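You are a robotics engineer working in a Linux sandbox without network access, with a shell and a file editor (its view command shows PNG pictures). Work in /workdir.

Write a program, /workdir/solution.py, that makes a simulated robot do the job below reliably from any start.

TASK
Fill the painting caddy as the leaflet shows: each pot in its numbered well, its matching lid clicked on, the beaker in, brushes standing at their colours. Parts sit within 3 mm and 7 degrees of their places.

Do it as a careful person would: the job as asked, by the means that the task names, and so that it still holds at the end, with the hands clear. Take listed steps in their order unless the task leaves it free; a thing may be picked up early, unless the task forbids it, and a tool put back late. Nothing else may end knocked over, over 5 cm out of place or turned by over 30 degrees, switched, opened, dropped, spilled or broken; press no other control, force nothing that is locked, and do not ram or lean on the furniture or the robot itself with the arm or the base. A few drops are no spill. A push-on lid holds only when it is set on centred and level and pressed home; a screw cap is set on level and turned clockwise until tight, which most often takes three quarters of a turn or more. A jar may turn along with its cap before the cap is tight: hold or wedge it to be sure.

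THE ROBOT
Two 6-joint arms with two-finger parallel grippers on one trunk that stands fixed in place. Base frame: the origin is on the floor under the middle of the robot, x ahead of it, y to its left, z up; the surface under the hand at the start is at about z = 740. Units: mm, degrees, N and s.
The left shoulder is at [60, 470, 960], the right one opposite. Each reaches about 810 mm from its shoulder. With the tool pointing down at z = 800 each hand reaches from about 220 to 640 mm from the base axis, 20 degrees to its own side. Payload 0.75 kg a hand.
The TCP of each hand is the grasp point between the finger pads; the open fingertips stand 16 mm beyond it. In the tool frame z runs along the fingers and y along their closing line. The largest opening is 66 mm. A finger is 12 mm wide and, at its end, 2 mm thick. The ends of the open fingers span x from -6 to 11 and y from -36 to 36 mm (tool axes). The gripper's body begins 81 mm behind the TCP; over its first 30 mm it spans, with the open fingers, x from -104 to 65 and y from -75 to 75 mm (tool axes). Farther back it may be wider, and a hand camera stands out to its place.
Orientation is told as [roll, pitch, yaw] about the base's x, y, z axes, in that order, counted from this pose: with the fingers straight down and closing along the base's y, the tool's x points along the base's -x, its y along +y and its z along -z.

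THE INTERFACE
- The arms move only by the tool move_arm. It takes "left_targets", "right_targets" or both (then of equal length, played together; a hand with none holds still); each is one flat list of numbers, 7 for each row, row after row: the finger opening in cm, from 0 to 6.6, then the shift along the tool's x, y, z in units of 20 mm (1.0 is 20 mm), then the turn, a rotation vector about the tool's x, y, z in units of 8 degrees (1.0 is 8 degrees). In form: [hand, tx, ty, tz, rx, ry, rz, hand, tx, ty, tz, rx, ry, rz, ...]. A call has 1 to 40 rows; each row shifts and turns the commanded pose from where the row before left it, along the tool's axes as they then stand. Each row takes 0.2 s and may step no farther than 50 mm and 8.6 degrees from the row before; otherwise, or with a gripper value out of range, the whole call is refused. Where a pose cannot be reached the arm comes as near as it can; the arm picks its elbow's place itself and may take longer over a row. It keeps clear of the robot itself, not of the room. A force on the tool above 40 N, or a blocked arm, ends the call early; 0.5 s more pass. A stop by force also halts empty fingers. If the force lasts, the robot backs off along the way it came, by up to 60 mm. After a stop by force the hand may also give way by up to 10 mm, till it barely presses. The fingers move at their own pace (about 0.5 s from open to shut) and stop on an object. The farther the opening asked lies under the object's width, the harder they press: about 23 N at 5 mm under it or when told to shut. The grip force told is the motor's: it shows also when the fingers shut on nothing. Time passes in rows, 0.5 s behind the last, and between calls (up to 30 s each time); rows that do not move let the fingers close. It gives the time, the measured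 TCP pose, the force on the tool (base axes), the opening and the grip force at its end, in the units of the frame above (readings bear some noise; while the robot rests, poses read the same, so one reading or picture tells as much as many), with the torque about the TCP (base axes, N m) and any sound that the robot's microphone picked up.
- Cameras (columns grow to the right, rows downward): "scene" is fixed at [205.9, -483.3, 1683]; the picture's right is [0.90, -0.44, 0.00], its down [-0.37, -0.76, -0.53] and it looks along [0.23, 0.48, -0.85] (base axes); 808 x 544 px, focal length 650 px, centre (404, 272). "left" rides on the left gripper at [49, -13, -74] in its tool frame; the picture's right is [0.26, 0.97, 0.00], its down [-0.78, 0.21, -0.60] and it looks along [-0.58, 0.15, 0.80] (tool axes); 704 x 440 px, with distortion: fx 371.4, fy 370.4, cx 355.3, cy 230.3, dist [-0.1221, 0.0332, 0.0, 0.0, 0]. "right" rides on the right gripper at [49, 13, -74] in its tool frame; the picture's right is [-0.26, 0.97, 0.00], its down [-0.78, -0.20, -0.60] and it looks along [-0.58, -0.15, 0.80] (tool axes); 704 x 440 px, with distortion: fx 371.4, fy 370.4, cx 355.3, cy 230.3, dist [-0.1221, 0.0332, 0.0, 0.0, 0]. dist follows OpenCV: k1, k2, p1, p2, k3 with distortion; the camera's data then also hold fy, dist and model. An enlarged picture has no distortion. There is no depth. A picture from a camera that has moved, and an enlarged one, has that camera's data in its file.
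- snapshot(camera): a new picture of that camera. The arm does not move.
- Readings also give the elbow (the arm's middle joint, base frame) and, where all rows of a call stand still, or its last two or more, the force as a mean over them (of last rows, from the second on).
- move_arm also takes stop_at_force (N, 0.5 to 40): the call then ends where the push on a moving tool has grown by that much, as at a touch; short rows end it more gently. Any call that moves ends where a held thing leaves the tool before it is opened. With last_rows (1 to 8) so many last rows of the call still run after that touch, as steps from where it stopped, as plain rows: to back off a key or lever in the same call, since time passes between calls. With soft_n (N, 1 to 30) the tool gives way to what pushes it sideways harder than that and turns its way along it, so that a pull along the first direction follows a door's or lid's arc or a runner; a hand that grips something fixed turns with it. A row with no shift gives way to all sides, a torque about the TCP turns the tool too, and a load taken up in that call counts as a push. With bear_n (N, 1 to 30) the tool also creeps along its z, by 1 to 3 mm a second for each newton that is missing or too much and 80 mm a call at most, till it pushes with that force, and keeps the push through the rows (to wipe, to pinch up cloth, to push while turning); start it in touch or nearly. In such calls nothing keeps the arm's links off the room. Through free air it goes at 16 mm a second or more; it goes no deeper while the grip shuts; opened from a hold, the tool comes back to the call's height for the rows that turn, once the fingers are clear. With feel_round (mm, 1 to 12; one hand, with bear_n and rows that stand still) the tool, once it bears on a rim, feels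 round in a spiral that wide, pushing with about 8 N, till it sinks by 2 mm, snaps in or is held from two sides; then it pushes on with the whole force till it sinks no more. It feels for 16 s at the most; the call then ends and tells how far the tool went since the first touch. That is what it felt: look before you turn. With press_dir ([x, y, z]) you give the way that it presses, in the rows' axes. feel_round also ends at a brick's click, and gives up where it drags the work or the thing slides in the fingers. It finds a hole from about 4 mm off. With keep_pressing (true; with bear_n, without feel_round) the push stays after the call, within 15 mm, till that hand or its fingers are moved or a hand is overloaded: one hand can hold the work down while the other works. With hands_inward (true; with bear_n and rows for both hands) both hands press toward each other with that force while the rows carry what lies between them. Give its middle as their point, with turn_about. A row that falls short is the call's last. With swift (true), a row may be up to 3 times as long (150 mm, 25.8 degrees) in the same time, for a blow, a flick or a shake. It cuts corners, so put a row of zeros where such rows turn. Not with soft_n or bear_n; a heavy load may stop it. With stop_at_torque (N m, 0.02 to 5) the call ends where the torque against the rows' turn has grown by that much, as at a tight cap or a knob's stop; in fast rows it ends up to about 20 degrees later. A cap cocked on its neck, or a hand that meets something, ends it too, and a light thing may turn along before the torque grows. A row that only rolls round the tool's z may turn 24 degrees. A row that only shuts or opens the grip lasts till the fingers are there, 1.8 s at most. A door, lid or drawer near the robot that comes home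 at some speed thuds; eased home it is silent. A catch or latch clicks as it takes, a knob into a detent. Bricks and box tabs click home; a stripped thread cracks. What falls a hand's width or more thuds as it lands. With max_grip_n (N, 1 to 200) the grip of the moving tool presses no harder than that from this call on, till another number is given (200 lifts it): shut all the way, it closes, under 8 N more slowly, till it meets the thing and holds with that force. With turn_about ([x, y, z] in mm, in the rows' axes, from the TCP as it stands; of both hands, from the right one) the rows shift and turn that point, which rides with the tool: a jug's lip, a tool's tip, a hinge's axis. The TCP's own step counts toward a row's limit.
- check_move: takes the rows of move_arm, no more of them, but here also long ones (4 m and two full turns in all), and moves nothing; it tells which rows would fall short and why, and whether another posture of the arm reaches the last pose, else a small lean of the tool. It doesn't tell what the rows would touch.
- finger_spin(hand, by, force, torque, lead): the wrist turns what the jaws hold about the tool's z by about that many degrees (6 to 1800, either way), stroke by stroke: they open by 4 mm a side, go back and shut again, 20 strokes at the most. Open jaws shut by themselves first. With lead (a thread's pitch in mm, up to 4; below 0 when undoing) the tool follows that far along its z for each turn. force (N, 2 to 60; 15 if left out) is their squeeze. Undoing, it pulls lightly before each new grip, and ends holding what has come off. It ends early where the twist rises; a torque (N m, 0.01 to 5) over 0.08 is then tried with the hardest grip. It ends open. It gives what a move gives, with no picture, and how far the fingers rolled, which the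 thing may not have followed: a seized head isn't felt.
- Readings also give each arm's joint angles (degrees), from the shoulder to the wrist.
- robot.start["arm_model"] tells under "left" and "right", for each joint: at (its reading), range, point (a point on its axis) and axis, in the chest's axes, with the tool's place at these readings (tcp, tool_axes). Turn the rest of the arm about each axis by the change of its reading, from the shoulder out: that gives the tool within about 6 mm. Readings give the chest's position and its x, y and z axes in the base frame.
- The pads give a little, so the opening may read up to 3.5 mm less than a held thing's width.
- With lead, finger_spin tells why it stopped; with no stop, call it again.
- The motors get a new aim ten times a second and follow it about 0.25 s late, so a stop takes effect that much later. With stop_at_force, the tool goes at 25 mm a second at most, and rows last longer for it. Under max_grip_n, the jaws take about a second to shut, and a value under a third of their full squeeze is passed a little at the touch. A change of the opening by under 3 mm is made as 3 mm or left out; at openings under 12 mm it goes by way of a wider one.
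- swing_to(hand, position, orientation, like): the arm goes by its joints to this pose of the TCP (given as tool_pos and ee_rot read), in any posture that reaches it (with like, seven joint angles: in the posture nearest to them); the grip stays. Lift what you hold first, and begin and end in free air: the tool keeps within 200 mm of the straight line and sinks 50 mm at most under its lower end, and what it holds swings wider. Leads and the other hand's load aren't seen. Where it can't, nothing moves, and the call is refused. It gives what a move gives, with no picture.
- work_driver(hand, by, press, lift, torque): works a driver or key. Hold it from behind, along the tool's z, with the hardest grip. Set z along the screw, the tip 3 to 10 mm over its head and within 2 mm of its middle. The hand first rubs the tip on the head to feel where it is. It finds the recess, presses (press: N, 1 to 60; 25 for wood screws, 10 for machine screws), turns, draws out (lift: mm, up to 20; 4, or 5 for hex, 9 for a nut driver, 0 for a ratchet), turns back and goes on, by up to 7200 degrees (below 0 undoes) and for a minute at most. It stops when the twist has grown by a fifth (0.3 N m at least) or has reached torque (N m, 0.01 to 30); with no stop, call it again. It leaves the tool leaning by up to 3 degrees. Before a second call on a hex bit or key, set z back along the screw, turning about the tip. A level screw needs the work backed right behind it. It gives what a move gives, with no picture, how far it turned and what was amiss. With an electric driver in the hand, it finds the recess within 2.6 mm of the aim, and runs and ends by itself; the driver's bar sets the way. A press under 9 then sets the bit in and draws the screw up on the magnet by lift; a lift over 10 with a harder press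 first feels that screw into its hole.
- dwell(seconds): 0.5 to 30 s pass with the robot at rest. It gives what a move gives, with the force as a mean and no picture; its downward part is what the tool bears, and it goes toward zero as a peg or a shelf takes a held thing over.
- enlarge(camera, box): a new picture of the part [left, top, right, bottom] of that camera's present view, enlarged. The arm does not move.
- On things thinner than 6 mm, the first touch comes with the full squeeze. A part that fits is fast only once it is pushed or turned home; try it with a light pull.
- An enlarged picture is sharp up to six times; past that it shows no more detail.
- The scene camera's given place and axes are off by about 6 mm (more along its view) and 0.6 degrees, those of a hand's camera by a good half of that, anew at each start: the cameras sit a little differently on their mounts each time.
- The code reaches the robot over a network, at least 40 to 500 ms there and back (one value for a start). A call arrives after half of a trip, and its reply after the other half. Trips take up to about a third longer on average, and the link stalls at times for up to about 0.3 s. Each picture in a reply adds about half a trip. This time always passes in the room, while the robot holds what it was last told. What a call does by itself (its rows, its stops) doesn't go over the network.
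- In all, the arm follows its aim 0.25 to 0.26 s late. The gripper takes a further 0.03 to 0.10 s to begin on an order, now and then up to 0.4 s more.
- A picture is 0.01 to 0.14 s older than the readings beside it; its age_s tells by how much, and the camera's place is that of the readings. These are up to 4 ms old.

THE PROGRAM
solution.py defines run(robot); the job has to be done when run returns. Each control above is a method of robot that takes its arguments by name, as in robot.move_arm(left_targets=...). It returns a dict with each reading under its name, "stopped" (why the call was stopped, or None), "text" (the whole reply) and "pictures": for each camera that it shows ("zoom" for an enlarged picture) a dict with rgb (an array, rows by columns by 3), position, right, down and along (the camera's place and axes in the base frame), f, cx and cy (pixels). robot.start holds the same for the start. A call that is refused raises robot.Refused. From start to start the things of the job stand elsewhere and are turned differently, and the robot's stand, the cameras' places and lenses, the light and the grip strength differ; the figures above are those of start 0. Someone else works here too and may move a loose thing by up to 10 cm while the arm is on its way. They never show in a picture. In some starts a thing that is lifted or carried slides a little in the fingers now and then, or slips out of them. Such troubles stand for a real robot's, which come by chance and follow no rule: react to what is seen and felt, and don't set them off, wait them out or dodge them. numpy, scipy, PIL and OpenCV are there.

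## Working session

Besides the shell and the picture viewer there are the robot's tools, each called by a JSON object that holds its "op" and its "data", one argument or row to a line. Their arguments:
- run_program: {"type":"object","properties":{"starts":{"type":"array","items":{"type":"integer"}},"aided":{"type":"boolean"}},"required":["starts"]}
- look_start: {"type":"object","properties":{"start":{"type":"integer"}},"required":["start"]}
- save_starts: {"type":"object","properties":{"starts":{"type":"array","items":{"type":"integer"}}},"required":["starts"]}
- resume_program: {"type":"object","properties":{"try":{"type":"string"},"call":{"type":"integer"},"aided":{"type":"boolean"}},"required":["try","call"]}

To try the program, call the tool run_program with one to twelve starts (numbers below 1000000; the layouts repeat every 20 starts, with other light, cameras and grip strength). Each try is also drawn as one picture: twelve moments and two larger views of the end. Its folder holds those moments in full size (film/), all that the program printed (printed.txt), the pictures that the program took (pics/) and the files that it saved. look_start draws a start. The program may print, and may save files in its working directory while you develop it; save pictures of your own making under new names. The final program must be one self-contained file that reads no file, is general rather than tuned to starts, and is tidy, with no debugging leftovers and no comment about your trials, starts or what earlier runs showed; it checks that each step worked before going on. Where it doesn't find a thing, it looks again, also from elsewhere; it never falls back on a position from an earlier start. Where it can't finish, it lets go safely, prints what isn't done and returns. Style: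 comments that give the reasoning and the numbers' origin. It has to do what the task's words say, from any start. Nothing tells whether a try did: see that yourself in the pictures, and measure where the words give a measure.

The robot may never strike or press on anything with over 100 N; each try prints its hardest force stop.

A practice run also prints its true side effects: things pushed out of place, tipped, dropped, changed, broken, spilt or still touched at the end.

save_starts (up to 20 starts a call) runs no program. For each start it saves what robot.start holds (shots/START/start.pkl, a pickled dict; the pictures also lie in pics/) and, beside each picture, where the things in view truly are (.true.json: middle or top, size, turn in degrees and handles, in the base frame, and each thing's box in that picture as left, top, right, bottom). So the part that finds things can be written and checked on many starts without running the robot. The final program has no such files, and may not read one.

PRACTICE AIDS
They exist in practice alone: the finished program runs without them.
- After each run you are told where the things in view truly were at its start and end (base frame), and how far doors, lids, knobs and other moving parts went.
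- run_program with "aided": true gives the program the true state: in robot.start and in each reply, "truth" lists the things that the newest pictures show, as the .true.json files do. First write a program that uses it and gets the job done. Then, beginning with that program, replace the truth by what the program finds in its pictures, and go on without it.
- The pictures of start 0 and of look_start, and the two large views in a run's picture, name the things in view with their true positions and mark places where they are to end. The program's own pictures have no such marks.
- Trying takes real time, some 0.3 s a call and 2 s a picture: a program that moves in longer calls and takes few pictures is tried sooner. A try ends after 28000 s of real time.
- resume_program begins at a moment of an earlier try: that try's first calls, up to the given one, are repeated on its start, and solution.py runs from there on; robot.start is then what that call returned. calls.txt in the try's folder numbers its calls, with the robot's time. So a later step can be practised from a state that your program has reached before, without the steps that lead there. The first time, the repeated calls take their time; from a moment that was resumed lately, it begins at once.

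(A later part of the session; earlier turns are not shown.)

```bash
cd /workdir; wc -l src/*.py; cat src/10_geometry.py src/20_arm.py
```

```text
  113 src/10_geometry.py
  274 src/20_arm.py
  165 src/30_camera.py
  183 src/40_caddy.py
  260 src/50_things.py
   48 src/60_room.py
  232 src/70_cell.py
  383 src/80_job.py
  300 src/90_job.py
 1958 total
import itertools
import math

import cv2
import numpy as np

cv2.setNumThreads(1)
def log(*a): pass  #D
def mark(*a, **k): pass  #D

# ---------------------------------------------------------------- geometry
# Lengths are in mm and angles in degrees throughout.

TABLE = 740.0
UP = np.array([0.0, 0.0, 1.0])
DEG = math.pi / 180


def vec(*values):
    return np.array(values, float)


def norm(v):
    return float(np.linalg.norm(v))


def unit(v):
    return v / (np.linalg.norm(v, axis=-1, keepdims=True) + 1e-12)


def cross(a, b):
    return a[..., [1, 2, 0]] * b[..., [2, 0, 1]] - a[..., [2, 0, 1]] * b[..., [1, 2, 0]]


def turn(v):
    """The rotation matrix of a rotation vector."""
    return cv2.Rodrigues(np.asarray(v, float) * DEG)[0]


def turn_vector(R):
    return cv2.Rodrigues(np.ascontiguousarray(R))[0].ravel() / DEG


def rz(a):
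    c, s = math.cos(a * DEG), math.sin(a * DEG)
    return np.array([[c, -s, 0], [s, c, 0], [0, 0, 1]])


def ry(a):
    c, s = math.cos(a * DEG), math.sin(a * DEG)
    return np.array([[c, 0, s], [0, 1, 0], [-s, 0, c]])


def bearing(v):
    return math.degrees(math.atan2(v[1], v[0]))


def wrap(a):
    return (a + 180) % 360 - 180


def angle_between(a, b):
    return math.degrees(math.atan2(norm(cross(a, b)), float(a @ b)))


def aligning(a, b):
    """The shortest turn that takes direction a to direction b."""
    return turn(unit(cross(a, b)) * angle_between(a, b))


def ring(n):
    """n unit vectors round the z axis."""
    a = (np.arange(n) + 0.5) * 2 * math.pi / n
    return np.c_[np.cos(a), np.sin(a), np.zeros(n)]


class Pose:
    """A frame: its origin p and its axes, the columns of R."""

    def __init__(self, p=(0, 0, 0), R=None):
        self.p = np.array(p, float)
        self.R = np.eye(3) if R is None else R

    def __mul__(self, other):
        return Pose(self.out(other.p), self.R @ other.R)

    def out(self, points):
        return np.asarray(points, float) @ self.R.T + self.p

    def into(self, points):
        return (np.asarray(points, float) - self.p) @ self.R

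    def inverse(self):
        return Pose(-self.p @ self.R, self.R.T)

    def nudged(self, x):
        """Shifted by x[:3] and turned about its own origin by x[3:], both along the outer axes."""
        return Pose(self.p + x[:3], turn(x[3:]) @ self.R)

    def minus(self, other):
        return np.r_[self.p - other.p, turn_vector(self.R @ other.R.T)]

    def shifted(self, d):
        return Pose(self.p + d, self.R)

    @property
    def axis(self):
        return self.R[:, 2]


class Trouble(Exception):
    """A step has not worked; the caller may try it afresh."""


# ---------------------------------------------------------------- the arms
# Link lengths and joint ranges are those of robot.start["arm_model"]. Joints are counted as on
# the right arm: waist, shoulder, elbow, forearm roll, wrist pitch, wrist roll.

UPPER_ARM, FOREARM, HAND = vec(60, 0, 300), 300.0, 199.7
JOINT_LOW = vec(-175, -104, 12, -175, -105, -175)     # under 12 the elbow would bend backward
JOINT_HIGH = vec(175, 70, 178, 175, 126, 175)
FINGERS_DOWN = np.diag([-1.0, 1.0, -1.0])
OPEN = 66.0
STIFFNESS = vec(2, 4.3, 4.8, 1, 1.6, 0.5)             # N m a degree, measured by pressing on things


def camera_mount(sign):
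    """The nominal hand camera in the tool frame: columns right, down, along."""
    axes = np.array([[-0.2560 * sign, 0.9667, 0], [-0.7757, -0.2053 * sign, -0.5967],
                     [-0.5769, -0.1528 * sign, 0.8024]]).T
    u, _, v = np.linalg.svd(axes)
    return Pose((48.7, 12.85 * sign, -73.7), u @ v)


def chain(shoulder, q):
    """The tool's pose at joint angles q, each joint's axis, and a point on each axis."""
    waist = rz(q[0])
    forearm = waist @ ry(q[1] + q[2])
    rolled = forearm @ rz(q[3])
    R = rolled @ ry(q[4]) @ rz(q[5])
    elbow = shoulder + waist @ ry(q[1]) @ UPPER_ARM
    wrist = elbow + FOREARM * forearm[:, 2]
    axes = np.array([UP, waist[:, 1], waist[:, 1], forearm[:, 2], rolled[:, 1], R[:, 2]])
    return Pose(wrist + HAND * R[:, 2], R), axes, np.array([shoulder, shoulder, elbow, wrist, wrist, wrist])


def jacobian(point, axes, pivots):
    """Shift of a point (rows 0-2) and turn (rows 3-5) for one degree of each joint."""
    return np.vstack([cross(axes, point - pivots).T * DEG, axes.T])


class Arm:
    """One arm. Its methods deal in true joint angles and poses: readings plus calibrated offsets."""

    def __init__(self, robot, side):
        self.robot, self.side = robot, side
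        self.sign = 1 if side == "right" else -1
        self.shoulder = vec(60, -470 * self.sign, 960)
        self.offsets = np.zeros(6)
        self.mount = camera_mount(self.sign)
        self.opening = OPEN
        self.slip = np.zeros(6)             # the way each joint last moved
        self.band_gain = np.ones(6)
        self.clicked = False
        self.held = None                    # the thing in the fingers
        self.hold = None                    # its pose in the tool frame
        self.read(robot.start)
        self.command = self.q_read - self.droop(self.q_read)[0]

    def read(self, reply):
        """Joint angles are told to 0.1 degree only, a millimetre at the hand: the pose refines them."""
        told = np.array(reply[self.side + "_joint angles"], float)[[0, 1, 3, 4, 5, 6]]
        told[[0, 3, 5]] *= self.sign
        roll, pitch, yaw = reply[self.side + "_ee_rot"]
        pose = Pose(reply[self.side + "_tool_pos"], rz(yaw) @ ry(pitch) @ turn((roll, 0, 0)) @ FINGERS_DOWN)
        tool, axes, pivots = chain(self.shoulder, told)
        J = jacobian(tool.p, axes, pivots)
        self.q_read = told + np.linalg.solve(J.T @ J + np.eye(6), J.T @ pose.minus(tool))
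        self.width = reply[self.side + "_grip_width"]
        self.force = np.array(reply.get(self.side + "_mean force", reply[self.side + "_wrist_force"]), float)

    @property
    def q(self):
        return self.q_read + self.offsets

    def tool(self, q=None):
        return chain(self.shoulder, self.q if q is None else q)[0]

    def eye(self, q=None):
        return self.tool(q) * self.mount

    # ---- postures

    def joints(self, pose):
        """Joint angles for a pose of the tool, the elbow up; None if it is out of reach."""
        d = pose.out((0, 0, -HAND)) - self.shoulder
        out, span, upper = norm(d[:2]), norm(d), norm(UPPER_ARM)
        if out < 60 or not 100 < span < upper + FOREARM:
            return None
        line = math.degrees(math.atan2(out, d[2]))
        upper_angle = line - math.degrees(math.acos((span ** 2 + upper ** 2 - FOREARM ** 2) / (2 * span * upper)))
        fore_angle = line + math.degrees(math.acos((span ** 2 + FOREARM ** 2 - upper ** 2) / (2 * span * FOREARM)))
        shoulder = upper_angle - math.degrees(math.atan2(UPPER_ARM[0], UPPER_ARM[2]))
        wrist = (rz(bearing(d)) @ ry(fore_angle)).T @ pose.R
        roll = (bearing(wrist[:, 2]) + 90) % 180 - 90
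        wrist = rz(-roll) @ wrist
        return vec(bearing(d), shoulder, fore_angle - shoulder, roll,
                   bearing(wrist[[2, 0], 2]), bearing(wrist[1, [1, 0]]))

    def posture(self, point, lean, grip=(0, 0, 0), swing=0.0, roll=0.0):
        """Joint angles that put the tool's point `grip` at `point`. The tool leans away from the shoulder
        by `lean`, is turned about the vertical by `swing` and about its own axis by `roll`."""
        R = ry(180 - lean) @ rz(roll)
        d = point - self.shoulder
        aside = math.degrees(math.asin(np.clip((R @ grip)[1] / norm(d[:2]), -1, 1)))
        R = rz(bearing(d) - aside + swing) @ R
        return self.joints(Pose(point - R @ grip, R))

    def raised(self, q, height):
        """Posture q lifted to about that height by the shoulder alone, which is always within reach;
        the wrist keeps the tool's lean."""
        tool = self.tool(q)
        if tool.p[2] >= height:
            return q
        wrist = tool.out((0, 0, -HAND)) - self.shoulder
        high = min(wrist[2] + height - tool.p[2], 0.8 * norm(wrist))
        lifted = rz(bearing(wrist)) @ vec(math.sqrt(norm(wrist) ** 2 - high ** 2), 0, high)
        return self.solve(q, tool.shifted(lifted - wrist), free=0.1)

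    def solve(self, q, goal, grip=(0, 0, 0), free=1.0):
        """Joint angles near q that put the point `grip` where it is with the tool at `goal`, and turn
        the tool as there. With a small `free` the turn about the vertical matters little, as for round
        things; that spares the forearm wide swings where the wrist is nearly straight."""
        q, target = q.copy(), goal.out(grip)
        weight = vec(1, 1, 1, 2, 2, 2 * free)
        roll = q[3]
        for _ in range(25):
            tool, axes, pivots = chain(self.shoulder, q)
            point = tool.out(grip)
            J = jacobian(point, axes, pivots) * weight[:, None]
            error = np.r_[target - point, turn_vector(goal.R @ tool.R.T)] * weight
            H, g = J.T @ J + 1e-3 * np.eye(6), J.T @ error
            H[3, 3] += 0.01
            g[3] += 0.01 * (roll - q[3])
            step = np.linalg.solve(H, g)
            q += step * min(1.0, 12 / (abs(step).max() + 1e-9))
            if abs(step).max() < 0.005:
                break
        return q

    def spare(self, q):
        """How many degrees posture q stays inside the joints' ranges."""
        if q is None:
            return -99.0
        told = q - self.offsets
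        return float(min((told - JOINT_LOW).min(), (JOINT_HIGH - told).min(), (q[2] - JOINT_LOW[2]) / 3))

    def line(self, q, shift, grip=(0, 0, 0), step=6.0):
        """Postures along a straight shift of the tool from posture q, the end included."""
        start, n = self.tool(q), max(1, math.ceil(norm(shift) / step))
        path = []
        for i in range(1, n + 1):
            q = self.solve(q, start.shifted(np.asarray(shift, float) * i / n), grip, free=0.3)
            path.append(q)
        return path

    def sweep(self, q0, q1, step=40.0):
        """Postures from q0 to q1, joint by joint, easing in and out so that a load is not jolted."""
        tools = [self.tool(q0 + (q1 - q0) * t) for t in np.linspace(0, 1, 5)]
        moves = np.array([b.minus(a) for a, b in zip(tools, tools[1:])])
        rows = 4 * max(np.linalg.norm(moves[:, :3], axis=1).max() / step,
                       np.linalg.norm(moves[:, 3:], axis=1).max() / 7.5)
        n = math.ceil(rows) + (2 if rows > 1 else 0)
        pace = np.minimum(1, np.minimum(np.arange(1, n + 1), np.arange(n, 0, -1)) / 3)
        return [q0 + (q1 - q0) * t for t in np.cumsum(pace) / pace.sum()] if n else [q1]

    # ---- driving soft joints

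    def droop(self, q):
        """How far each joint sags beyond its command, and half the width of its friction band.
        Both were measured in slow to-and-fro moves; they grow with the links' level reach."""
        upper = norm(UPPER_ARM) * math.sin((q[1] + 11.3) * DEG)
        fore = FOREARM * math.sin((q[1] + q[2]) * DEG)
        tool, axes, _ = chain(self.shoulder, q)
        hand = HAND * axes @ cross(UP, tool.axis)
        sag = vec(0, 0.0033 * upper + 0.0018 * fore, 0.0017 * fore, 0, 0, 0) + vec(0, 0.0009, 0.0005, 0.003, 0.002, 0) * hand
        band = vec(0.27, 0.27, 0.27, 0.17, 0.15, 0.2) + 0.42 * abs(sag)
        return sag, band * self.band_gain

    def lead(self, q, force, grip):
        """What to add to the commands at posture q for the point `grip` to push with `force`."""
        tool, axes, pivots = chain(self.shoulder, q)
        return jacobian(tool.out(grip), axes, pivots)[:3].T @ force / DEG / 1000 / STIFFNESS

    def follow(self, path, opening=None, touching=False, lead=0.0):
        """Pass through the postures, a row each. A joint trails its command by its friction band,
        so the command leads by as much in the way the joint is going. `lead` adds to every command."""
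        if opening is not None:
            self.opening = opening
        start, last, commands = self.q_read, self.q_read, []
        for q in path:
            q = q - self.offsets
            sag, band = self.droop(q)
            moving = abs(q - last) > 0.025
            self.slip = np.where(moving, np.sign(q - last), self.slip)
            last = np.where(moving, q, last)
            commands.append(q - sag + band * self.slip + lead)
        self.send(commands + commands[-1:])
        if not touching:
            self.learn(start, self.slip)

    def learn(self, start, slip):
        """Rows are relative, so the command is known only by reckoning. A joint that has just slid lies
        at the edge of its friction band, which tells where its command really is."""
        sag, band = self.droop(self.q_read)
        slid = (self.q_read - start) * slip > 0.08
        miss = self.q_read - sag + band * slip - self.command
        outside = np.sign(miss) * np.maximum(0, abs(self.q_read - sag - self.command) - band - 0.1)
        self.command = self.command + np.where(slid, 0.5 * miss, 0.7 * outside)
        self.band_gain = np.clip(self.band_gain - 0.08 * slid * np.clip(miss * slip / band, -1, 1), 0.5, 1.6)

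    def send(self, commands):
        """Play joint commands as rows within the limits of 50 mm and 8.6 degrees."""
        rows, q = [], self.command
        pose = chain(self.shoulder, q)[0]
        for goal in commands:
            goal = np.clip(goal, JOINT_LOW + 0.3, JOINT_HIGH - 0.3)
            move = chain(self.shoulder, goal)[0].minus(pose)
            n = max(1, math.ceil(max(norm(move[:3]) / 45, norm(move[3:]) / 8)))
            for i in range(1, n + 1):
                there = chain(self.shoulder, q + (goal - q) * i / n)[0]
                rows.append([self.opening / 10, *(pose.into(there.p) / 20), *(turn_vector(pose.R.T @ there.R) / 8)])
                pose = there
            q = goal
        self.command = q
        for i in range(0, len(rows), 40):
            reply = self.robot.move_arm(**{self.side + "_targets": [float(v) for row in rows[i:i + 40] for v in row]})
            self.read(reply)
            self.clicked |= any(sound in str(reply.get("heard")) for sound in ("snap", "click"))
            if reply.get("heard") or reply["stopped"] or "reach" in reply["text"]: log("HEARD", reply.get("heard"), "STOP", reply["stopped"], [l for l in reply["text"].splitlines() if "reach" in l])  #D
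            if reply["stopped"] or "out of reach" in reply["text"]:
                # The robot has set its command back to about where the arm stands.
                self.command = self.q_read - self.droop(self.q_read)[0]
                self.slip = np.zeros(6)
                raise Trouble(reply["stopped"] or "out of reach")

    def shift(self, by, grip=(0, 0, 0), step=12.0, **how):
        self.follow(self.line(self.q, by, grip, step), **how)

    def relax(self):
        """Take all push out of the commands, so that the hand does not jump when it lets go."""
        self.send([self.q_read - self.droop(self.q_read)[0]])

    def set_fingers(self, opening):
        """A row that only works the grip lasts till the fingers are there."""
        self.opening = opening
        self.send([self.command])

    def settle(self, q, grip=(0, 0, 0), within=0.7, tries=6, weight=(1, 1, 1)):
        """Trim the point `grip` to where posture q has it; give what is left of the error."""
        goal = self.tool(q)
        for attempt in range(tries + 1):
            tool, axes, pivots = chain(self.shoulder, self.q)
            error = goal.out(grip) - tool.out(grip)
            tilt = turn_vector(goal.R @ tool.R.T)
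            if attempt == tries or (norm(error * weight) < within and norm(tilt[:2]) < 1.2):
                return error
            if norm(tilt[:2]) > 1.0 or norm(error) > 6:
                step = self.solve(self.q, goal, grip, free=0.1) - self.q
            else:
                # The wrist's small joints move in jerks; the three large ones do the fine work.
                J = jacobian(tool.out(grip), axes, pivots)[:3, :3]
                step = np.r_[np.linalg.solve(J.T @ J + 0.3 * np.eye(3), J.T @ error), 0, 0, 0]
            self.creep(step)

    def creep(self, step):
        """A small step: a joint going on its way needs just that step, one turning back crosses its band."""
        start = self.q_read
        sag, band = self.droop(start)
        way = np.where(abs(step) > 0.025, np.sign(step), 0)
        ahead = (self.command + sag - start) * way
        lead = np.where(way == self.slip, np.clip(ahead, band - 0.1, band + 0.3), band - 0.05)
        command = np.where(way != 0, start + step - sag + lead * way, self.command)
        self.slip = np.where(way != 0, way, self.slip)
        self.send([command])
        self.learn(start, way)
```

```bash
cd /workdir; cat src/30_camera.py src/40_caddy.py
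```

```text
# ---------------------------------------------------------------- pictures

def finger_corners(width, side, back):
    """A finger's section `back` mm behind its tip. It is a wedge, as measured in the hand's pictures."""
    x = (-1.0 - 0.352 * back, 8.8 + 0.203 * back)
    y = (width / 2 + 0.096 * back, width / 2 + 2.2 + 0.425 * back)
    return np.array([[a, side * b, 16 - back] for a in x for b in y])


class View:
    """One picture, with the pose of its camera in the base frame."""

    def __init__(self, picture, pose):
        self.pose = pose
        self.rgb = cv2.GaussianBlur(np.asarray(picture["rgb"], np.float32), (0, 0), 0.8)
        self.size = vec(*self.rgb.shape[1::-1])
        self.focal = vec(picture["f"], picture.get("fy", picture["f"]))
        self.centre = vec(picture["cx"], picture["cy"])
        self.k = np.asarray(picture.get("dist", (0, 0)), float)[:2]
        self.hidden = np.zeros(self.rgb.shape[:2], np.uint8)

    def project(self, points, pose=None):
        c = (pose or self.pose).into(points)
        xy = np.clip(c[..., :2] / np.maximum(c[..., 2:], 1.0), -3, 3)
        r2 = (xy ** 2).sum(-1, keepdims=True)
        return self.centre + self.focal * xy * (1 + self.k[0] * r2 + self.k[1] * r2 ** 2)

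    def sample(self, pixels, image=None, outside=None):
        pixels = np.asarray(pixels, np.float32)
        grid = pixels if pixels.ndim == 3 else pixels.reshape(1, -1, 2)
        mode = cv2.BORDER_REPLICATE if outside is None else cv2.BORDER_CONSTANT
        values = cv2.remap(self.rgb if image is None else image, grid, None, cv2.INTER_LINEAR,
                           borderMode=mode, borderValue=outside or 0)
        return values if pixels.ndim == 3 else values[0]

    def clear(self, pixels):
        """Whether the pixels lie in the picture and are not covered by the hand."""
        return self.sample(pixels, self.hidden, outside=255) == 0

    def colours(self, points):
        """The colours at those of the points that are in sight, and which these are."""
        if not len(points):
            return np.zeros((0, 3)), np.zeros(0, bool)
        pixels = self.project(points)
        shown = self.clear(pixels)
        return self.sample(pixels)[shown], shown

    def hide(self, points, pose=None, margin=3):
        """Cover the hull of some points."""
        hull = cv2.convexHull(np.round(self.project(points, pose)).astype(np.int32))
        cv2.fillConvexPoly(self.hidden, hull, 255)
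        cv2.polylines(self.hidden, [hull], True, 255, 2 * margin)

    def hide_fingers(self, mount, width):
        for side in (1, -1):
            for back in range(0, 70, 10):
                self.hide(np.vstack([finger_corners(width, side, b) for b in (back, back + 10)]), mount)
            # From 50 mm behind the tip the finger widens into its root.
            root = [(x, side * (width / 2 + y), z) for x in (-22, 23) for y in (4, 42) for z in (-37, -62)]
            self.hide(np.array(root, float), mount)

    def plan(self, centre, half, step, pose=None):
        """The picture as seen from above on the level plane through `centre`: colours, what is
        visible, and the point at each cell."""
        x, y = (np.arange(-h, h + step / 2, step) for h in half)
        points = centre + np.stack(np.broadcast_arrays(x[:, None], y[None, :], 0.0), -1)
        pixels = self.project(points, pose)
        ahead = (pose or self.pose).into(points)[..., 2] > 20
        return self.sample(pixels), self.clear(pixels) & ahead, points


def brightness(rgb):
    return rgb @ np.float32([0.3, 0.5, 0.2])


def darker(profiles):
    """Edge strength where the picture darkens along the profiles, as a share of its brightness."""
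    light = brightness(profiles)
    return -2 * np.gradient(light, axis=1) / (light.mean(1, keepdims=True) + 12)


def paler(profiles):
    """Edge strength where the picture turns white along the profiles: its weakest channel rises."""
    return 2 * np.gradient(profiles.min(2), axis=1) / (profiles.max(2).mean(1, keepdims=True) + 12)


def changing(profiles):
    """Edge strength for any change of colour."""
    return 1.3 * np.linalg.norm(np.gradient(profiles, axis=1), axis=2) / (profiles.max(2).mean(1, keepdims=True) + 12)


def find_edges(view, pixels, normals, reach, strength):
    """The best edge within `reach` pixels along each normal: found or not, and its pixel."""
    s = np.arange(-reach - 0.5, reach + 0.75, 0.5)
    along = pixels[:, None] + s[None, :, None] * normals[:, None]
    edge = strength(view.sample(along))
    peak = (edge[:, 1:-1] >= edge[:, :-2]) & (edge[:, 1:-1] >= edge[:, 2:])
    score = edge[:, 1:-1] * peak * view.clear(along)[:, 1:-1] * np.exp(-0.5 * (s[1:-1] / reach) ** 2)
    k, i = score.argmax(1) + 1, np.arange(len(pixels))
    a, b, c = edge[i, k - 1], edge[i, k], edge[i, k + 1]
    offset = s[k] + 0.25 * np.clip((a - c) / np.minimum(a - 2 * b + c, -1e-6), -2, 2)
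    return score.max(1) > 0.02, pixels + offset[:, None] * normals


class Fit:
    """A pose fitted to edges: how many of the model's visible points agree, and the information matrix."""

    def __init__(self, pose, agree, visible, information):
        self.pose, self.agree, self.visible, self.information = pose, agree, visible, information
        self.share = agree / max(visible, 1)


def fit_edges(views, pose, outline, spread, reaches, prior=None):
    """Fit a body's pose to its edges in the views.

    outline(pose, view) gives edge points and tangents in the base frame and the kind of edge to look
    for; seen from the camera, the body's inside is left of the tangent. `spread` is how far the pose is
    expected to be from `prior` (shift and turn along the base axes)."""
    prior, hold = prior or pose, np.diag(1 / np.asarray(spread, float) ** 2)
    agree, visible, information = 0, 0, np.zeros((6, 6))
    for reach in reaches:
        matches, visible = [], 0
        for view in views:
            points, tangents, strength = outline(pose, view)
            pixels = view.project(points)
            normals = unit(view.project(points + 0.1 * tangents) - pixels)[:, ::-1] * (1, -1)
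            shown = view.clear(pixels) & (view.pose.into(points)[:, 2] > 15)
            # Where both sides are burnt out to white, no edge can show.
            shown &= np.min([view.sample(pixels + s * normals).min(1) for s in (-2.5, 0, 2.5)], 0) < 232
            found, at = find_edges(view, pixels, normals, reach, strength)
            visible += int(shown.sum())
            found &= shown
            matches.append((view, pose.into(points[found]), at[found], normals[found]))
        if sum(len(m[1]) for m in matches) < 8:
            return Fit(pose, 0, visible, np.zeros((6, 6)))
        for _ in range(3):
            misses, slopes = [], []
            for view, body, at, normals in matches:
                points = pose.out(body)
                pixels = view.project(points)
                slope = np.stack([((view.project(points + 0.01 * e) - pixels) * normals).sum(1) * 100
                                  for e in np.eye(3)], 1)
                misses.append(((at - pixels) * normals).sum(1))
                slopes.append(np.c_[slope, cross(points - pose.p, slope) * DEG])
            miss, J = np.concatenate(misses), np.vstack(slopes)
            # Edges are found to about 0.3 pixel, but neighbours share their errors: count each as 1.
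            weight = 1 / (1 + (miss / max(0.5, reach / 4)) ** 2)
            information = (J.T * weight) @ J
            pose = pose.nudged(np.linalg.solve(information + hold, J.T @ (weight * miss) + hold @ prior.minus(pose)))
        agree = int((abs(miss) < 1.0).sum())
    return Fit(pose, agree, visible, information)


def finger_outline(width):
    """The three edges of each finger that stand out against the background, in the tool frame."""
    points, tangents = [], []
    for side in (1, -1):
        tip, mid, far = (finger_corners(width, side, back) for back in (0, 22, 40))
        for a, b, n in ((mid[3], tip[3], 12), (tip[2], tip[0], 6), (tip[0], far[0], 12)):
            points.append(a + np.linspace(0.12, 0.88, n)[:, None] * (b - a))
            tangents.append(np.tile(unit(b - a) * side, (n, 1)))
    points, tangents = np.vstack(points), np.vstack(tangents)
    return lambda pose, view: (pose.out(points), tangents @ pose.R.T, darker)


# ---------------------------------------------------------------- the caddy
# Its frame lies on the table under its middle: x runs from well 1 to well 4, y from the row 5-8 to the
# row 1-4. All sizes were measured in enlarged pictures.

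PLATE = vec(160, 75, 30)                    # half length, half width, height
BLOCK_LOW, BLOCK_HIGH = vec(72, 22, 30), vec(160, 70, 48)
WELLS = [vec(-128 + 56 * i, y, PLATE[2]) for y in (42, -26) for i in range(4)]
BEAKER_WELL = vec(116, -30, PLATE[2])
HOLES = [vec(86 + 30 * i, 52, BLOCK_HIGH[2]) for i in range(3)]
DOTS = [hole - (0, 19, 0) for hole in HOLES]
WELL_DEPTH, HOLE_DEPTH = 14.0, 32.0        # as felt
WELL_RADIUS, BEAKER_WELL_RADIUS, HOLE_RADIUS, DOT_RADIUS = 16.5, 24.5, 4.8, 6.9


def caddy_edges(eye):
    """The caddy's edges as seen from `eye`, in its frame: points, tangents, and which are painted dots."""
    points, tangents, dots = [], [], []

    def circle(centre, radius, chamfer, depth, n):
        # The dark inside begins at the chamfer's lower edge, unless its upper edge hides that.
        out = ring(n)
        upper = centre + (radius + chamfer) * out
        hides = ((eye - upper) * out).sum(1) * depth > (eye - upper)[:, 2] * chamfer
        points.append(np.where(hides[:, None], upper, centre + radius * out - depth * UP))
        tangents.append(cross(UP, out))
        dots.extend([depth == 0] * n)

    def border(corners, z):
        for a, b in zip(corners, corners[1:]):
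            a, b = vec(*a, z), vec(*b, z)
            n = int(norm(b - a) / 5)
            points.append(a + (np.arange(n)[:, None] + 0.5) / n * (b - a))
            tangents.append(np.tile(unit(b - a), (n, 1)))
            dots.extend([False] * n)

    for well in WELLS:
        circle(well, WELL_RADIUS, 0.85, 1.25, 28)
    circle(BEAKER_WELL, BEAKER_WELL_RADIUS, 0.9, 1.25, 40)
    for hole, dot in zip(HOLES, DOTS):
        circle(hole, HOLE_RADIUS, 1.4, 1.4, 12)
        circle(dot, DOT_RADIUS, 0, 0, 14)
    (x, y, z), (x0, y0, _), (x1, y1, z1) = PLATE, BLOCK_LOW, BLOCK_HIGH
    border([(x, y0), (x, -y), (-x, -y), (-x, y), (x0, y)], z)
    border([(x0, y0), (x0, y1), (x1, y1), (x1, y0), (x0, y0)], z1)
    return np.vstack(points), np.vstack(tangents), np.array(dots)


def behind_block(points, eye):
    """Whether the line of sight to each point passes through the brush block."""
    d = eye - points
    d[abs(d) < 1e-6] = 1e-6
    t = np.stack([(BLOCK_LOW + 0.3 - points) / d, (BLOCK_HIGH - (0.3, 0.3, 2.0) - points) / d])
    return np.maximum(t.min(0).max(1), 0) < t.max(0).min(1)


def behind_cylinder(points, eye, foot, radius, height):
    """Whether the line of sight to each point passes through an upright cylinder."""
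    d, c = eye - points, foot - points
    rise = np.maximum(d[:, 2], 1e-3)
    nearest = (c[:, :2] * d[:, :2]).sum(1) / ((d[:, :2] ** 2).sum(1) + 1e-9)
    low, high = np.maximum(c[:, 2] / rise, 0), np.minimum((c[:, 2] + height) / rise, 1)
    t = np.clip(nearest, low, np.maximum(low, high))
    return (high > low) & (np.linalg.norm(t[:, None] * d[:, :2] - c[:, :2], axis=1) < radius)


def caddy_outline(covers=()):
    """The caddy's outline for fit_edges, less what the upright cylinders `covers` hide."""
    def outline(pose, view):
        eye = pose.into(view.pose.p)
        points, tangents, dots = caddy_edges(eye)
        shown = ~behind_block(points, eye)
        points = pose.out(points)
        for foot, radius, height in covers:
            shown &= ~behind_cylinder(points, view.pose.p, foot, radius + 1.5, height + 1)
        dots = dots[shown, None]
        return points[shown], tangents[shown] @ pose.R.T, lambda p: np.where(dots, changing(p), darker(p))
    return outline


def search_caddy(view, near, doubt, covers=()):
    """Find the caddy within 140 mm and 36 degrees of the pose `near`. The camera may be tilted by
    `doubt` degrees more or less than it is thought to be."""
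    step, guesses = 2.5, []
    points, tangents, dots = caddy_edges(vec(0, 0, 1e4))
    flat = ~dots & (points[:, 2] < PLATE[2] + 1)
    points, inward = points[flat], cross(UP, tangents[flat])
    tilts = [(a, b, 0) for a in (-doubt, 0, doubt) for b in (-doubt, 0, doubt)] if doubt else [(0, 0, 0)]
    for tilt, rise in itertools.product(tilts, (-10, 10) if doubt else (0,)):
        eye = view.pose.nudged(vec(0, 0, rise, *tilt))
        rgb, seen, cells = view.plan(near.p + PLATE[2] * UP, (320, 320), step, eye)
        light = cv2.GaussianBlur(np.log(brightness(rgb) + 12), (0, 0), 1.3)
        slope = np.dstack(np.gradient(light))
        slope *= (cv2.erode(seen.astype(np.uint8), np.ones((5, 5))) / (np.linalg.norm(slope, axis=2) + 0.04))[..., None]
        for yaw in bearing(near.R[:, 0]) + np.arange(-36, 37, 4):
            pattern = np.zeros((145, 145, 2), np.float32)
            cell = np.round((points @ rz(yaw).T)[:, :2] / step).astype(int) + 72
            pattern[cell[:, 0], cell[:, 1]] = -(inward @ rz(yaw).T)[:, :2]
            _, best, _, (j, i) = cv2.minMaxLoc(cv2.matchTemplate(slope.astype(np.float32), pattern, cv2.TM_CCORR))
            found = Pose(cells[i + 72, j + 72] - PLATE[2] * UP, rz(yaw))
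            guesses.append((best, view.pose * eye.inverse() * found))
    guesses.sort(key=lambda g: -g[0])
    fits = [fit_edges([view], pose, caddy_outline(covers), (30, 30, 30, 5, 5, 5), (10, 8, 6, 4, 3, 2))
            for _, pose in guesses[:8]]
    return max(fits, key=lambda f: f.agree)


# ---------------------------------------------------------------- self-calibration

class Calibration:
    """The readings are some degrees off, nearly all of it by a fixed offset in each joint and in each
    camera's mount. The caddy is a body of known shape, so every picture of it measures the camera's true
    pose. All such pictures together give the offsets, the mounts and the caddy's place by least squares.

    Unknowns: for each arm 6 joint offsets and 6 for the mount; then x, y, z and turn of the caddy for
    each spell in which it has stood still."""

    # Expected sizes of the offsets, and of the mount's shift and turn (the task's figures).
    ARM_SPREAD = vec(1.5, 1.5, 2, 3, 3, 3, 3, 3, 4, 0.3, 0.3, 0.3)
    # What fixed offsets do not explain of a camera's pose: play and flex.
    POSE_NOISE = vec(0.45, 0.45, 0.45, 0.08, 0.08, 0.08)

    def __init__(self, arms):
        self.arms, self.sights, self.finger_sights = arms, [], []
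        self.x = np.zeros(12 * len(arms))

    @property
    def caddy(self):
        return self.caddy_at(len(self.x) - 4)

    def caddy_at(self, k):
        return Pose(self.x[k:k + 3], rz(self.x[k + 3]))

    def caddy_moved(self, pose):
        self.x = np.r_[self.x, pose.p[:2], TABLE, bearing(pose.R[:, 0])]

    def add_fingers(self, arm, fit):
        """`fit` is the tool's pose as the camera shows it, with the camera at arm.mount."""
        self.finger_sights.append((arm, fit.pose.inverse() * arm.mount, self.as_camera(fit, arm.mount)))
        self.adjust()

    def add_caddy(self, arm, view, fit):
        spread = np.linalg.inv(self.as_camera(fit, view.pose) + 1e-6 * np.eye(6)) + np.diag(self.POSE_NOISE ** 2)
        self.sights.append((arm, arm.q_read, len(self.x) - 4, fit.pose.inverse() * view.pose, np.linalg.inv(spread)))
        self.adjust()

    @staticmethod
    def as_camera(fit, camera):
        """The information on a body's pose, restated for the pose of the camera that sees it."""
        A = np.eye(6)
        A[:3, 3:] = cross(np.eye(3), fit.pose.p - camera.p).T * DEG
        return A.T @ fit.information @ A

    def adjust(self):
        for _ in range(3):
            n, x = len(self.x), self.x
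            spread = np.r_[np.tile(self.ARM_SPREAD, len(self.arms)), np.tile((1e3, 1e3, 0.3, 1e3), n // 4)][:n]
            usual = np.where(spread > 100, x, np.where(np.arange(n) < 12 * len(self.arms), 0, TABLE))
            H, g = np.diag(spread ** -2.0), (usual - x) / spread ** 2

            def add(J, miss, information):
                information = information / (1 + miss @ information @ miss / 25)     # outliers count less
                H[:] += J.T @ information @ J
                g[:] += J.T @ information @ miss

            for arm, mount, information in self.finger_sights:
                k, J = 12 * self.arms.index(arm), np.zeros((6, n))
                J[:, k + 6:k + 12] = np.eye(6)
                add(J, mount.minus(arm.mount), information)
            for arm, q_read, spell, seen, information in self.sights:
                k, J = 12 * self.arms.index(arm), np.zeros((6, n))
                tool, axes, pivots = chain(arm.shoulder, q_read + arm.offsets)
                eye, caddy = tool * arm.mount, self.caddy_at(spell)
                J[:, k:k + 6] = jacobian(eye.p, axes, pivots)
                J[:3, k + 6:k + 9] = J[3:, k + 9:k + 12] = tool.R
                J[:3, spell:spell + 3] = -np.eye(3)
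                J[:, spell + 3] = -np.r_[cross(UP, eye.p - caddy.p) * DEG, UP]
                add(J, (caddy * seen).minus(eye), information)
            self.x = x + np.linalg.solve(H, g)
            for k, arm in enumerate(self.arms):
                arm.offsets = self.x[12 * k:12 * k + 6]
                arm.mount = camera_mount(arm.sign).nudged(self.x[12 * k + 6:12 * k + 12])
```

```bash
cd /workdir; cat src/50_things.py src/60_room.py
```

```text
# ---------------------------------------------------------------- the things

# The leaflet's colours for wells 1 to 8, and for the brush holes from the left.
PAINTS = ("yellow", "orange", "red", "pink", "purple", "blue", "green", "black")
HANDLES = ("teal", "white", "orange")
# Each paint's range of hues, to halfway between the measured ones, and its least saturation: orange and
# yellow must be told from the wood, whose saturation is 0.3 to 0.55.
HUES = {"red": (-12, 12, 0.3), "orange": (12, 36, 0.5), "yellow": (36, 80, 0.36), "green": (110, 175, 0.3),
        "blue": (195, 242, 0.3), "purple": (242, 288, 0.3), "pink": (288, 348, 0.2)}
NEAR, FAR, RIM = (0.12, 1), (-1, -0.35), (-0.15, 1)     # how a wall must face the camera to show an edge


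class Shape:
    """A round thing, its foot at the origin.

    rings: radius, height, where the edge shows, and +1 if it is white within, -1 if without, else 0.
    side:  radius and height at both ends of the wall, and +1 if it is white.
    mouth: the radius of the circle by which its top is found.
    patch: radius and height of a ring on which its colour is read."""

    def __init__(self, name, radius, height, mouth, patch, rings, side):
        self.name, self.radius, self.height, self.mouth, self.patch = name, radius, height, mouth, patch
        self.rings, self.side = rings, side

    def outline(self, covers=(), sunk=0.0):
        """The outline for fit_edges, less what lies under the height `sunk` or behind the `covers`."""
        def outline(pose, view):
            eye, parts = pose.into(view.pose.p), []
            out = ring(48)
            for radius, z, (low, high), white in self.rings:
                points = radius * out + z * UP
                facing = (unit(eye - points) * out).sum(1)
                shown = (facing > low) & (facing < high)
                parts.append((points[shown], cross(UP, out[shown]) * (white or 1), white))
            r0, z0, r1, z1, white = self.side
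            touch = (r0 + (r1 - r0) * (eye[2] - z0) / (z1 - z0)) / max(norm(eye[:2]), 1)
            for sign in (1, -1) if touch < 0.4 else ():
                out = rz(bearing(eye) + sign * math.degrees(math.acos(touch)))[:, 0]
                a, b = r0 * out + z0 * UP, r1 * out + z1 * UP
                t = (np.arange(z0 + 1.5, z1 - 1, 2.5)[:, None] - z0) / (z1 - z0)
                parts.append((a + t * (b - a), np.tile(unit(b - a) * sign, (len(t), 1)), white))
            points, tangents = (np.vstack([part[i] for part in parts]) for i in (0, 1))
            white = np.concatenate([np.full(len(part[0]), part[2] != 0) for part in parts])
            shown = points[:, 2] >= sunk
            points = pose.out(points)
            for foot, radius, height in covers:
                shown &= ~behind_cylinder(points, view.pose.p, foot, radius + 1, height + 1)
            white = white[shown, None]
            return points[shown], tangents[shown] @ pose.R.T, lambda p: np.where(white, paler(p), changing(p))
        return outline

    def fit(self, views, pose, spread, off, covers=(), sunk=0.0):
        """Fit its pose, which may be `off` mm from `pose`."""
        scale = views[0].focal[0] / norm(pose.out((0, 0, self.height / 2)) - views[0].pose.p)
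        reaches = [max(2, round(off * scale * share)) for share in (1, 0.7, 0.45, 0.3, 0.2)] + [2]
        return fit_edges(views, pose, self.outline(covers, sunk), spread, reaches)


# Sizes measured in enlarged pictures. A pot has a coloured body, a white neck and paint 3 mm under its rim.
POT = Shape("pot", 16, 36, 14.0, (5, 34),
            [(14.55, 36, FAR, 1), (13.7, 36, RIM, -1), (16, 28, (-0.1, 1), 1), (16, 1.3, NEAR, 0)], (16, 2, 16, 27, 0))
LID = Shape("lid", 18, 11, 17.8, (11, 11),
            [(17.75, 10.6, (-1, 0), 0), (18.05, 10.2, (0, 1), 0), (18.05, 0, NEAR, 0)], (18.05, 0, 18.05, 10, 0))
BEAKER = Shape("beaker", 26, 70, 25.2, (12, 70),
               [(26, 70, (-1, -0.05), 1), (24, 70, NEAR, -1), (23.5, 0.5, NEAR, 1)], (23.5, 0, 26, 70, 1))


def edge_votes(view, centre, half, step, faint):
    """The edges on the level plane through `centre`, whatever the colours: for each cell a complex number
    with twice the angle of the edge's normal. Its size nears 1 for contrasts well over `faint`."""
    rgb, seen, cells = view.plan(centre, (half, half), step)
    logs = cv2.GaussianBlur(np.log(rgb + 15), (0, 0), 0.7)
    slope = np.gradient(logs, axis=0) + 1j * np.gradient(logs, axis=1)
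    seen = cv2.erode(seen.astype(np.uint8), np.ones((3, 3))).astype(np.float32)
    return (slope ** 2).sum(2) / ((abs(slope) ** 2).sum(2) + faint ** 2) * seen, seen, cells


def offsets(reach, step):
    """The cells of a square pattern, as complex offsets from its middle."""
    n = np.arange(-math.ceil(reach / step), math.ceil(reach / step) + 1)
    return (n[:, None] + 1j * n) * step + 1e-9


def matched(image, pattern):
    return cv2.filter2D(image.astype(np.float32), -1, pattern, borderType=cv2.BORDER_CONSTANT)


def peaks(score, least):
    """The cells where a score is highest in its neighbourhood, best first."""
    found = np.argwhere((score > least) & (score >= cv2.dilate(score, np.ones((9, 9)))))
    return sorted(map(tuple, found), key=lambda cell: -score[cell])


def circles(view, centre, half, radius):
    """Middles of circles of that radius, best first. The table's straight grain cancels out in them."""
    votes, seen, cells = edge_votes(view, centre, half, 1.5, 0.05)
    offset = offsets(radius + 3, 1.5)
    band = np.exp(-0.5 * (abs(offset) - radius) ** 2)
    band /= band.sum()
    pattern, shown = band * (offset / abs(offset)) ** 2, matched(seen, band)
    score = (matched(votes.real, pattern.real) + matched(votes.imag, pattern.imag)) / np.maximum(shown, 0.8)
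    return [cells[cell] for cell in peaks(score * (shown > 0.6), 0.33)]


def hue_saturation_value(rgb):
    rgb = np.asarray(rgb, np.float32)
    return np.moveaxis(cv2.cvtColor(rgb.reshape(1, -1, 3), cv2.COLOR_RGB2HSV).reshape(rgb.shape), -1, 0)


def paint_of(rgb):
    """Which paint a colour is, or None. Light and glare change a paint's brightness but hardly its hue."""
    hue, saturation, value = hue_saturation_value(rgb)
    if saturation < 0.25:
        return "black" if value < 170 else "pink" if value > 225 else None      # only pink burns out to white
    for paint, (low, high, palest) in HUES.items():
        if (hue - low) % 360 < high - low and saturation > palest:
            return paint
    return None


def handle_of(rgb):
    """Which handle's colour this is, or None."""
    hue, saturation, value = hue_saturation_value(rgb)
    if saturation < 0.2:
        return "white" if value > 115 else None
    if 158 < hue < 208:
        return "teal"
    return "orange" if 10 < hue < 38 and saturation > 0.45 and value > 120 else None


def colour_of(view, shape, pose):
    """The colour of a thing that is thought to be at `pose`; None if it does not look like one."""
    points = np.arange(10, 115, 4)[:, None] * UP if shape is BRUSH else ring(24) * shape.patch[0] + shape.patch[1] * UP
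    colours = view.colours(pose.out(points))[0]
    if len(colours) < 8:
        return None
    colour = np.median(colours, 0)
    if shape is BRUSH:
        return handle_of(colour)
    if shape is LID:
        # A pot's top is a circle too, but has a white rim. Apart from a slope of the light, a lid's top is
        # even to 12 %, a pot's uneven by 25 % or more.
        points = np.vstack([ring(2 * radius) * radius for radius in (4, 8, 11, 13, 15)]) + shape.height * UP
        colours, shown = view.colours(pose.out(points))
        logs, slope = np.log(colours + 40), points[shown]
        uneven = abs(logs - slope @ np.linalg.lstsq(slope, logs, rcond=None)[0]).max(1)
        return paint_of(colour) if np.percentile(uneven, 95) < 0.18 else None
    # Under the rim, pots and the beaker are white.
    out = ring(24)
    points = (shape.mouth + 1) * out + (shape.height - 4) * UP
    wall = view.colours(pose.out(points[(unit(pose.into(view.pose.p) - points) * out).sum(1) > 0.2]))[0]
    if len(wall) > 2 and hue_saturation_value(np.median(wall, 0))[1] > 0.35:
        return None
    return paint_of(colour) if shape is POT else "white"


def spot_round(view, shape, centre, half, covers=()):
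    """Upright things of a shape with their feet near `centre`, as (colour, fit)."""
    for top in circles(view, centre + shape.height * UP, half, shape.mouth)[:24]:
        fit = shape.fit([view], Pose(top - shape.height * UP), (4, 4, 1, 0.2, 0.2, 0.01), 2.5, covers)
        if fit.share > (0.78 if shape is LID else 0.62) and fit.agree > 36:
            colour = colour_of(view, shape, fit.pose)
            if colour:
                yield colour, fit


class Brush(Shape):
    """Its z axis runs from the handle's end to the bristles."""

    # Radii along it, measured in enlarged pictures. The painted handle ends at 122 mm.
    ALONG = vec(0, 0.5, 1, 2, 3, 34, 60, 96, 122, 142, 146, 160)
    RADII = vec(2.4, 3.2, 3.6, 4.15, 4.45, 4.5, 6.5, 6.5, 3.8, 3.2, 3.7, 0.3)

    def __init__(self):
        super().__init__("brush", 6.5, 160, None, None, None, None)

    def outline(self, covers=(), sunk=0.0):
        def outline(pose, view):
            eye = pose.into(view.pose.p)
            s = np.arange(4.5, 140, 3.0)
            radius = np.interp(s, self.ALONG, self.RADII)
            slope = (np.interp(s + 0.1, self.ALONG, self.RADII) - radius) * 10
            aside = unit(cross(UP, eye))
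            points = [s[:, None] * UP + sign * radius[:, None] * aside for sign in (1, -1)]
            tangents = [sign * UP + slope[:, None] * aside for sign in (1, -1)]
            # The rounded end: its outermost point in each direction across the line of sight.
            down = unit(cross(aside, eye)) * -np.sign(cross(aside, eye)[2])
            for angle in np.radians(np.arange(-60, 61, 10)):
                out = math.cos(angle) * down + math.sin(angle) * aside
                k = np.argmax(self.ALONG[:5] * out[2] + self.RADII[:5] * norm(out[:2]))
                points.append([self.ALONG[k] * UP + self.RADII[k] * unit(out * (1, 1, 0))])
                tangents.append([unit(cross(eye, out))])
            # Where the paint ends.
            out = np.array([rz(bearing(eye) + angle)[:, 0] for angle in range(-45, 46, 15)])
            points.append(3.7 * out + 122 * UP)
            tangents.append(cross(UP, out))
            points, tangents = np.vstack(points), np.vstack(tangents)
            shown = points[:, 2] > sunk - 0.1
            points = pose.out(points)
            for foot, radius, height in covers:
                shown &= ~behind_cylinder(points, view.pose.p, foot, radius + 1, height + 1)
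            return points[shown], tangents[shown] @ pose.R.T, changing
        return outline


BRUSH = Brush()
RACK_HEIGHT = 16.0          # of a brush's axis over the table


def lying(end, direction):
    """The pose of a brush that lies with its handle's end at `end`, pointing that way."""
    return Pose(end, rz(direction) @ ry(90))


def spot_brushes(view, centre, half):
    """Lying brushes with their axes at the height of `centre`, as (colour, fit). A handle shows as two
    edges side by side that are stronger than what runs beside them, as the table's grain does."""
    votes, _, cells = edge_votes(view, centre, half, 2.0, 0.15)
    scores, directions = [], range(0, 180, 4)
    for direction in directions:
        heading = np.exp(1j * direction * DEG)
        offset = offsets(60, 2.0) / heading
        running, sides = -(votes / heading ** 2).real, []
        for across in (offset.imag, -offset.imag):
            edge, beside = (np.exp(-0.5 * ((across - at) / 1.3) ** 2) * (abs(offset.real) < 56) for at in (5.5, 11.5))
            sides.append(matched(running, edge / edge.sum() - beside / beside.sum()))
        scores.append(np.minimum(*sides))
    found = []
    for cell in peaks(np.max(scores, 0), 0.15)[:10]:
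        middle, direction = cells[cell], directions[np.argmax([score[cell] for score in scores])]
        if any(norm(pose.into(middle)[:2]) < 8 for pose in found):
            continue
        # The handle is nearly the same both ways round; only the fitted edges tell its ends apart.
        fits = [BRUSH.fit([view], lying(middle - (61 + more) * rz(way)[:, 0], way), (8, 8, 1.5, 0.5, 0.5, 4), 4)
                for way in (direction, direction + 180) for more in (0, 12, -12)]
        fit = max(fits, key=lambda f: f.agree)
        colour = colour_of(view, BRUSH, fit.pose)
        if fit.share > 0.72 and colour:
            fits = [BRUSH.fit([view], fit.pose.shifted(more * fit.pose.axis), (8, 8, 1.5, 0.5, 0.5, 4), 2)
                    for more in (0, 4, -4, 8, -8)]
            fit = max(fits, key=lambda f: f.agree)
            if fit.share > 0.85 and fit.agree > 65:
                found.append(fit.pose)
                yield colour, fit


class Thing:
    def __init__(self, shape, colour, place):
        self.shape, self.colour = shape, colour
        self.place = place          # where its foot belongs, in the caddy's frame
        self.pose = None            # where it was last seen or put
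        self.seen_from = math.inf   # from how far
        self.match = 0.0            # and how well its outline fitted
        self.placed = False
        self.lies_at = RACK_HEIGHT  # for a brush: the height of its axis over the table

    def __str__(self):
        return f"{self.colour} {self.shape.name}"


# ---------------------------------------------------------------- keeping clear

def hand_points(arm, opening):
    """Points on the outside of the hand, in the tool frame; the first 32 are on the slim part of the fingers."""
    points = [finger_corners(opening, side, back) for back in (0, 9, 19, 30, 40, 50) for side in (1, -1)]
    points.append([(x, side * (opening / 2 + y), z) for x in (-22, 23) for y in (6, 42) for z in (-37, -62)
                   for side in (1, -1)])
    points.append([(x, y, -81) for x in (-25, 25) for y in range(-75, 76, 15)])                    # the rail
    points.append([(x, 13 * arm.sign + y, z) for x, z in ((42, -62), (57, -69), (66, -82), (55, -110))
                   for y in (-10, 0, 10)])                                                         # the camera
    points.append([(x, y, z) for x in (-45, -65, -85, -104) for y in (-22, 0, 22) for z in (-81, -111)])  # a box
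    points.append([(x, y, z) for x in (-35, 35) for y in (-35, 0, 35) for z in (-140, -200)])      # the wrist
    return np.vstack(points).astype(float)


def body_points(shape):
    if shape is BRUSH:
        return np.vstack([ring(4) * np.interp(s, BRUSH.ALONG, BRUSH.RADII) + s * UP for s in range(0, 161, 10)])
    return np.vstack([ring(12) * shape.radius + z * UP for z in (0, shape.height)] + [vec(0, 0, 0)])


class Room:
    """What stands on the table, as upright cylinders (foot, radius, height) and boxes (frame, low, high)."""

    def __init__(self, cylinders, boxes):
        self.cylinders, self.boxes = cylinders, boxes

    def gap(self, points, table=True):
        """How far the nearest of the points is from anything; below 0 it is inside."""
        gap = points[:, 2].min() - TABLE if table else 999.0
        for foot, radius, height in self.cylinders:
            d = points - foot
            gap = min(gap, np.maximum(np.hypot(d[:, 0], d[:, 1]) - radius, d[:, 2] - height).min())
        for frame, low, high in self.boxes:
            d = frame.into(points)
            gap = min(gap, np.maximum((low - d)[:, :2].max(1), (d - high).max(1)).min())
        return float(gap)

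    def gap_along(self, arm, path, points):
        """The least gap of points that ride with the tool along a path of postures."""
        path = path[:1] + [a + (b - a) * t for a, b in zip(path, path[1:]) for t in (1 / 3, 2 / 3, 1)]
        return self.gap(np.vstack([arm.tool(q).out(points) for q in path]))


def caddy_boxes(caddy):
    return [(caddy, -PLATE, PLATE), (caddy, BLOCK_LOW, BLOCK_HIGH)]
```

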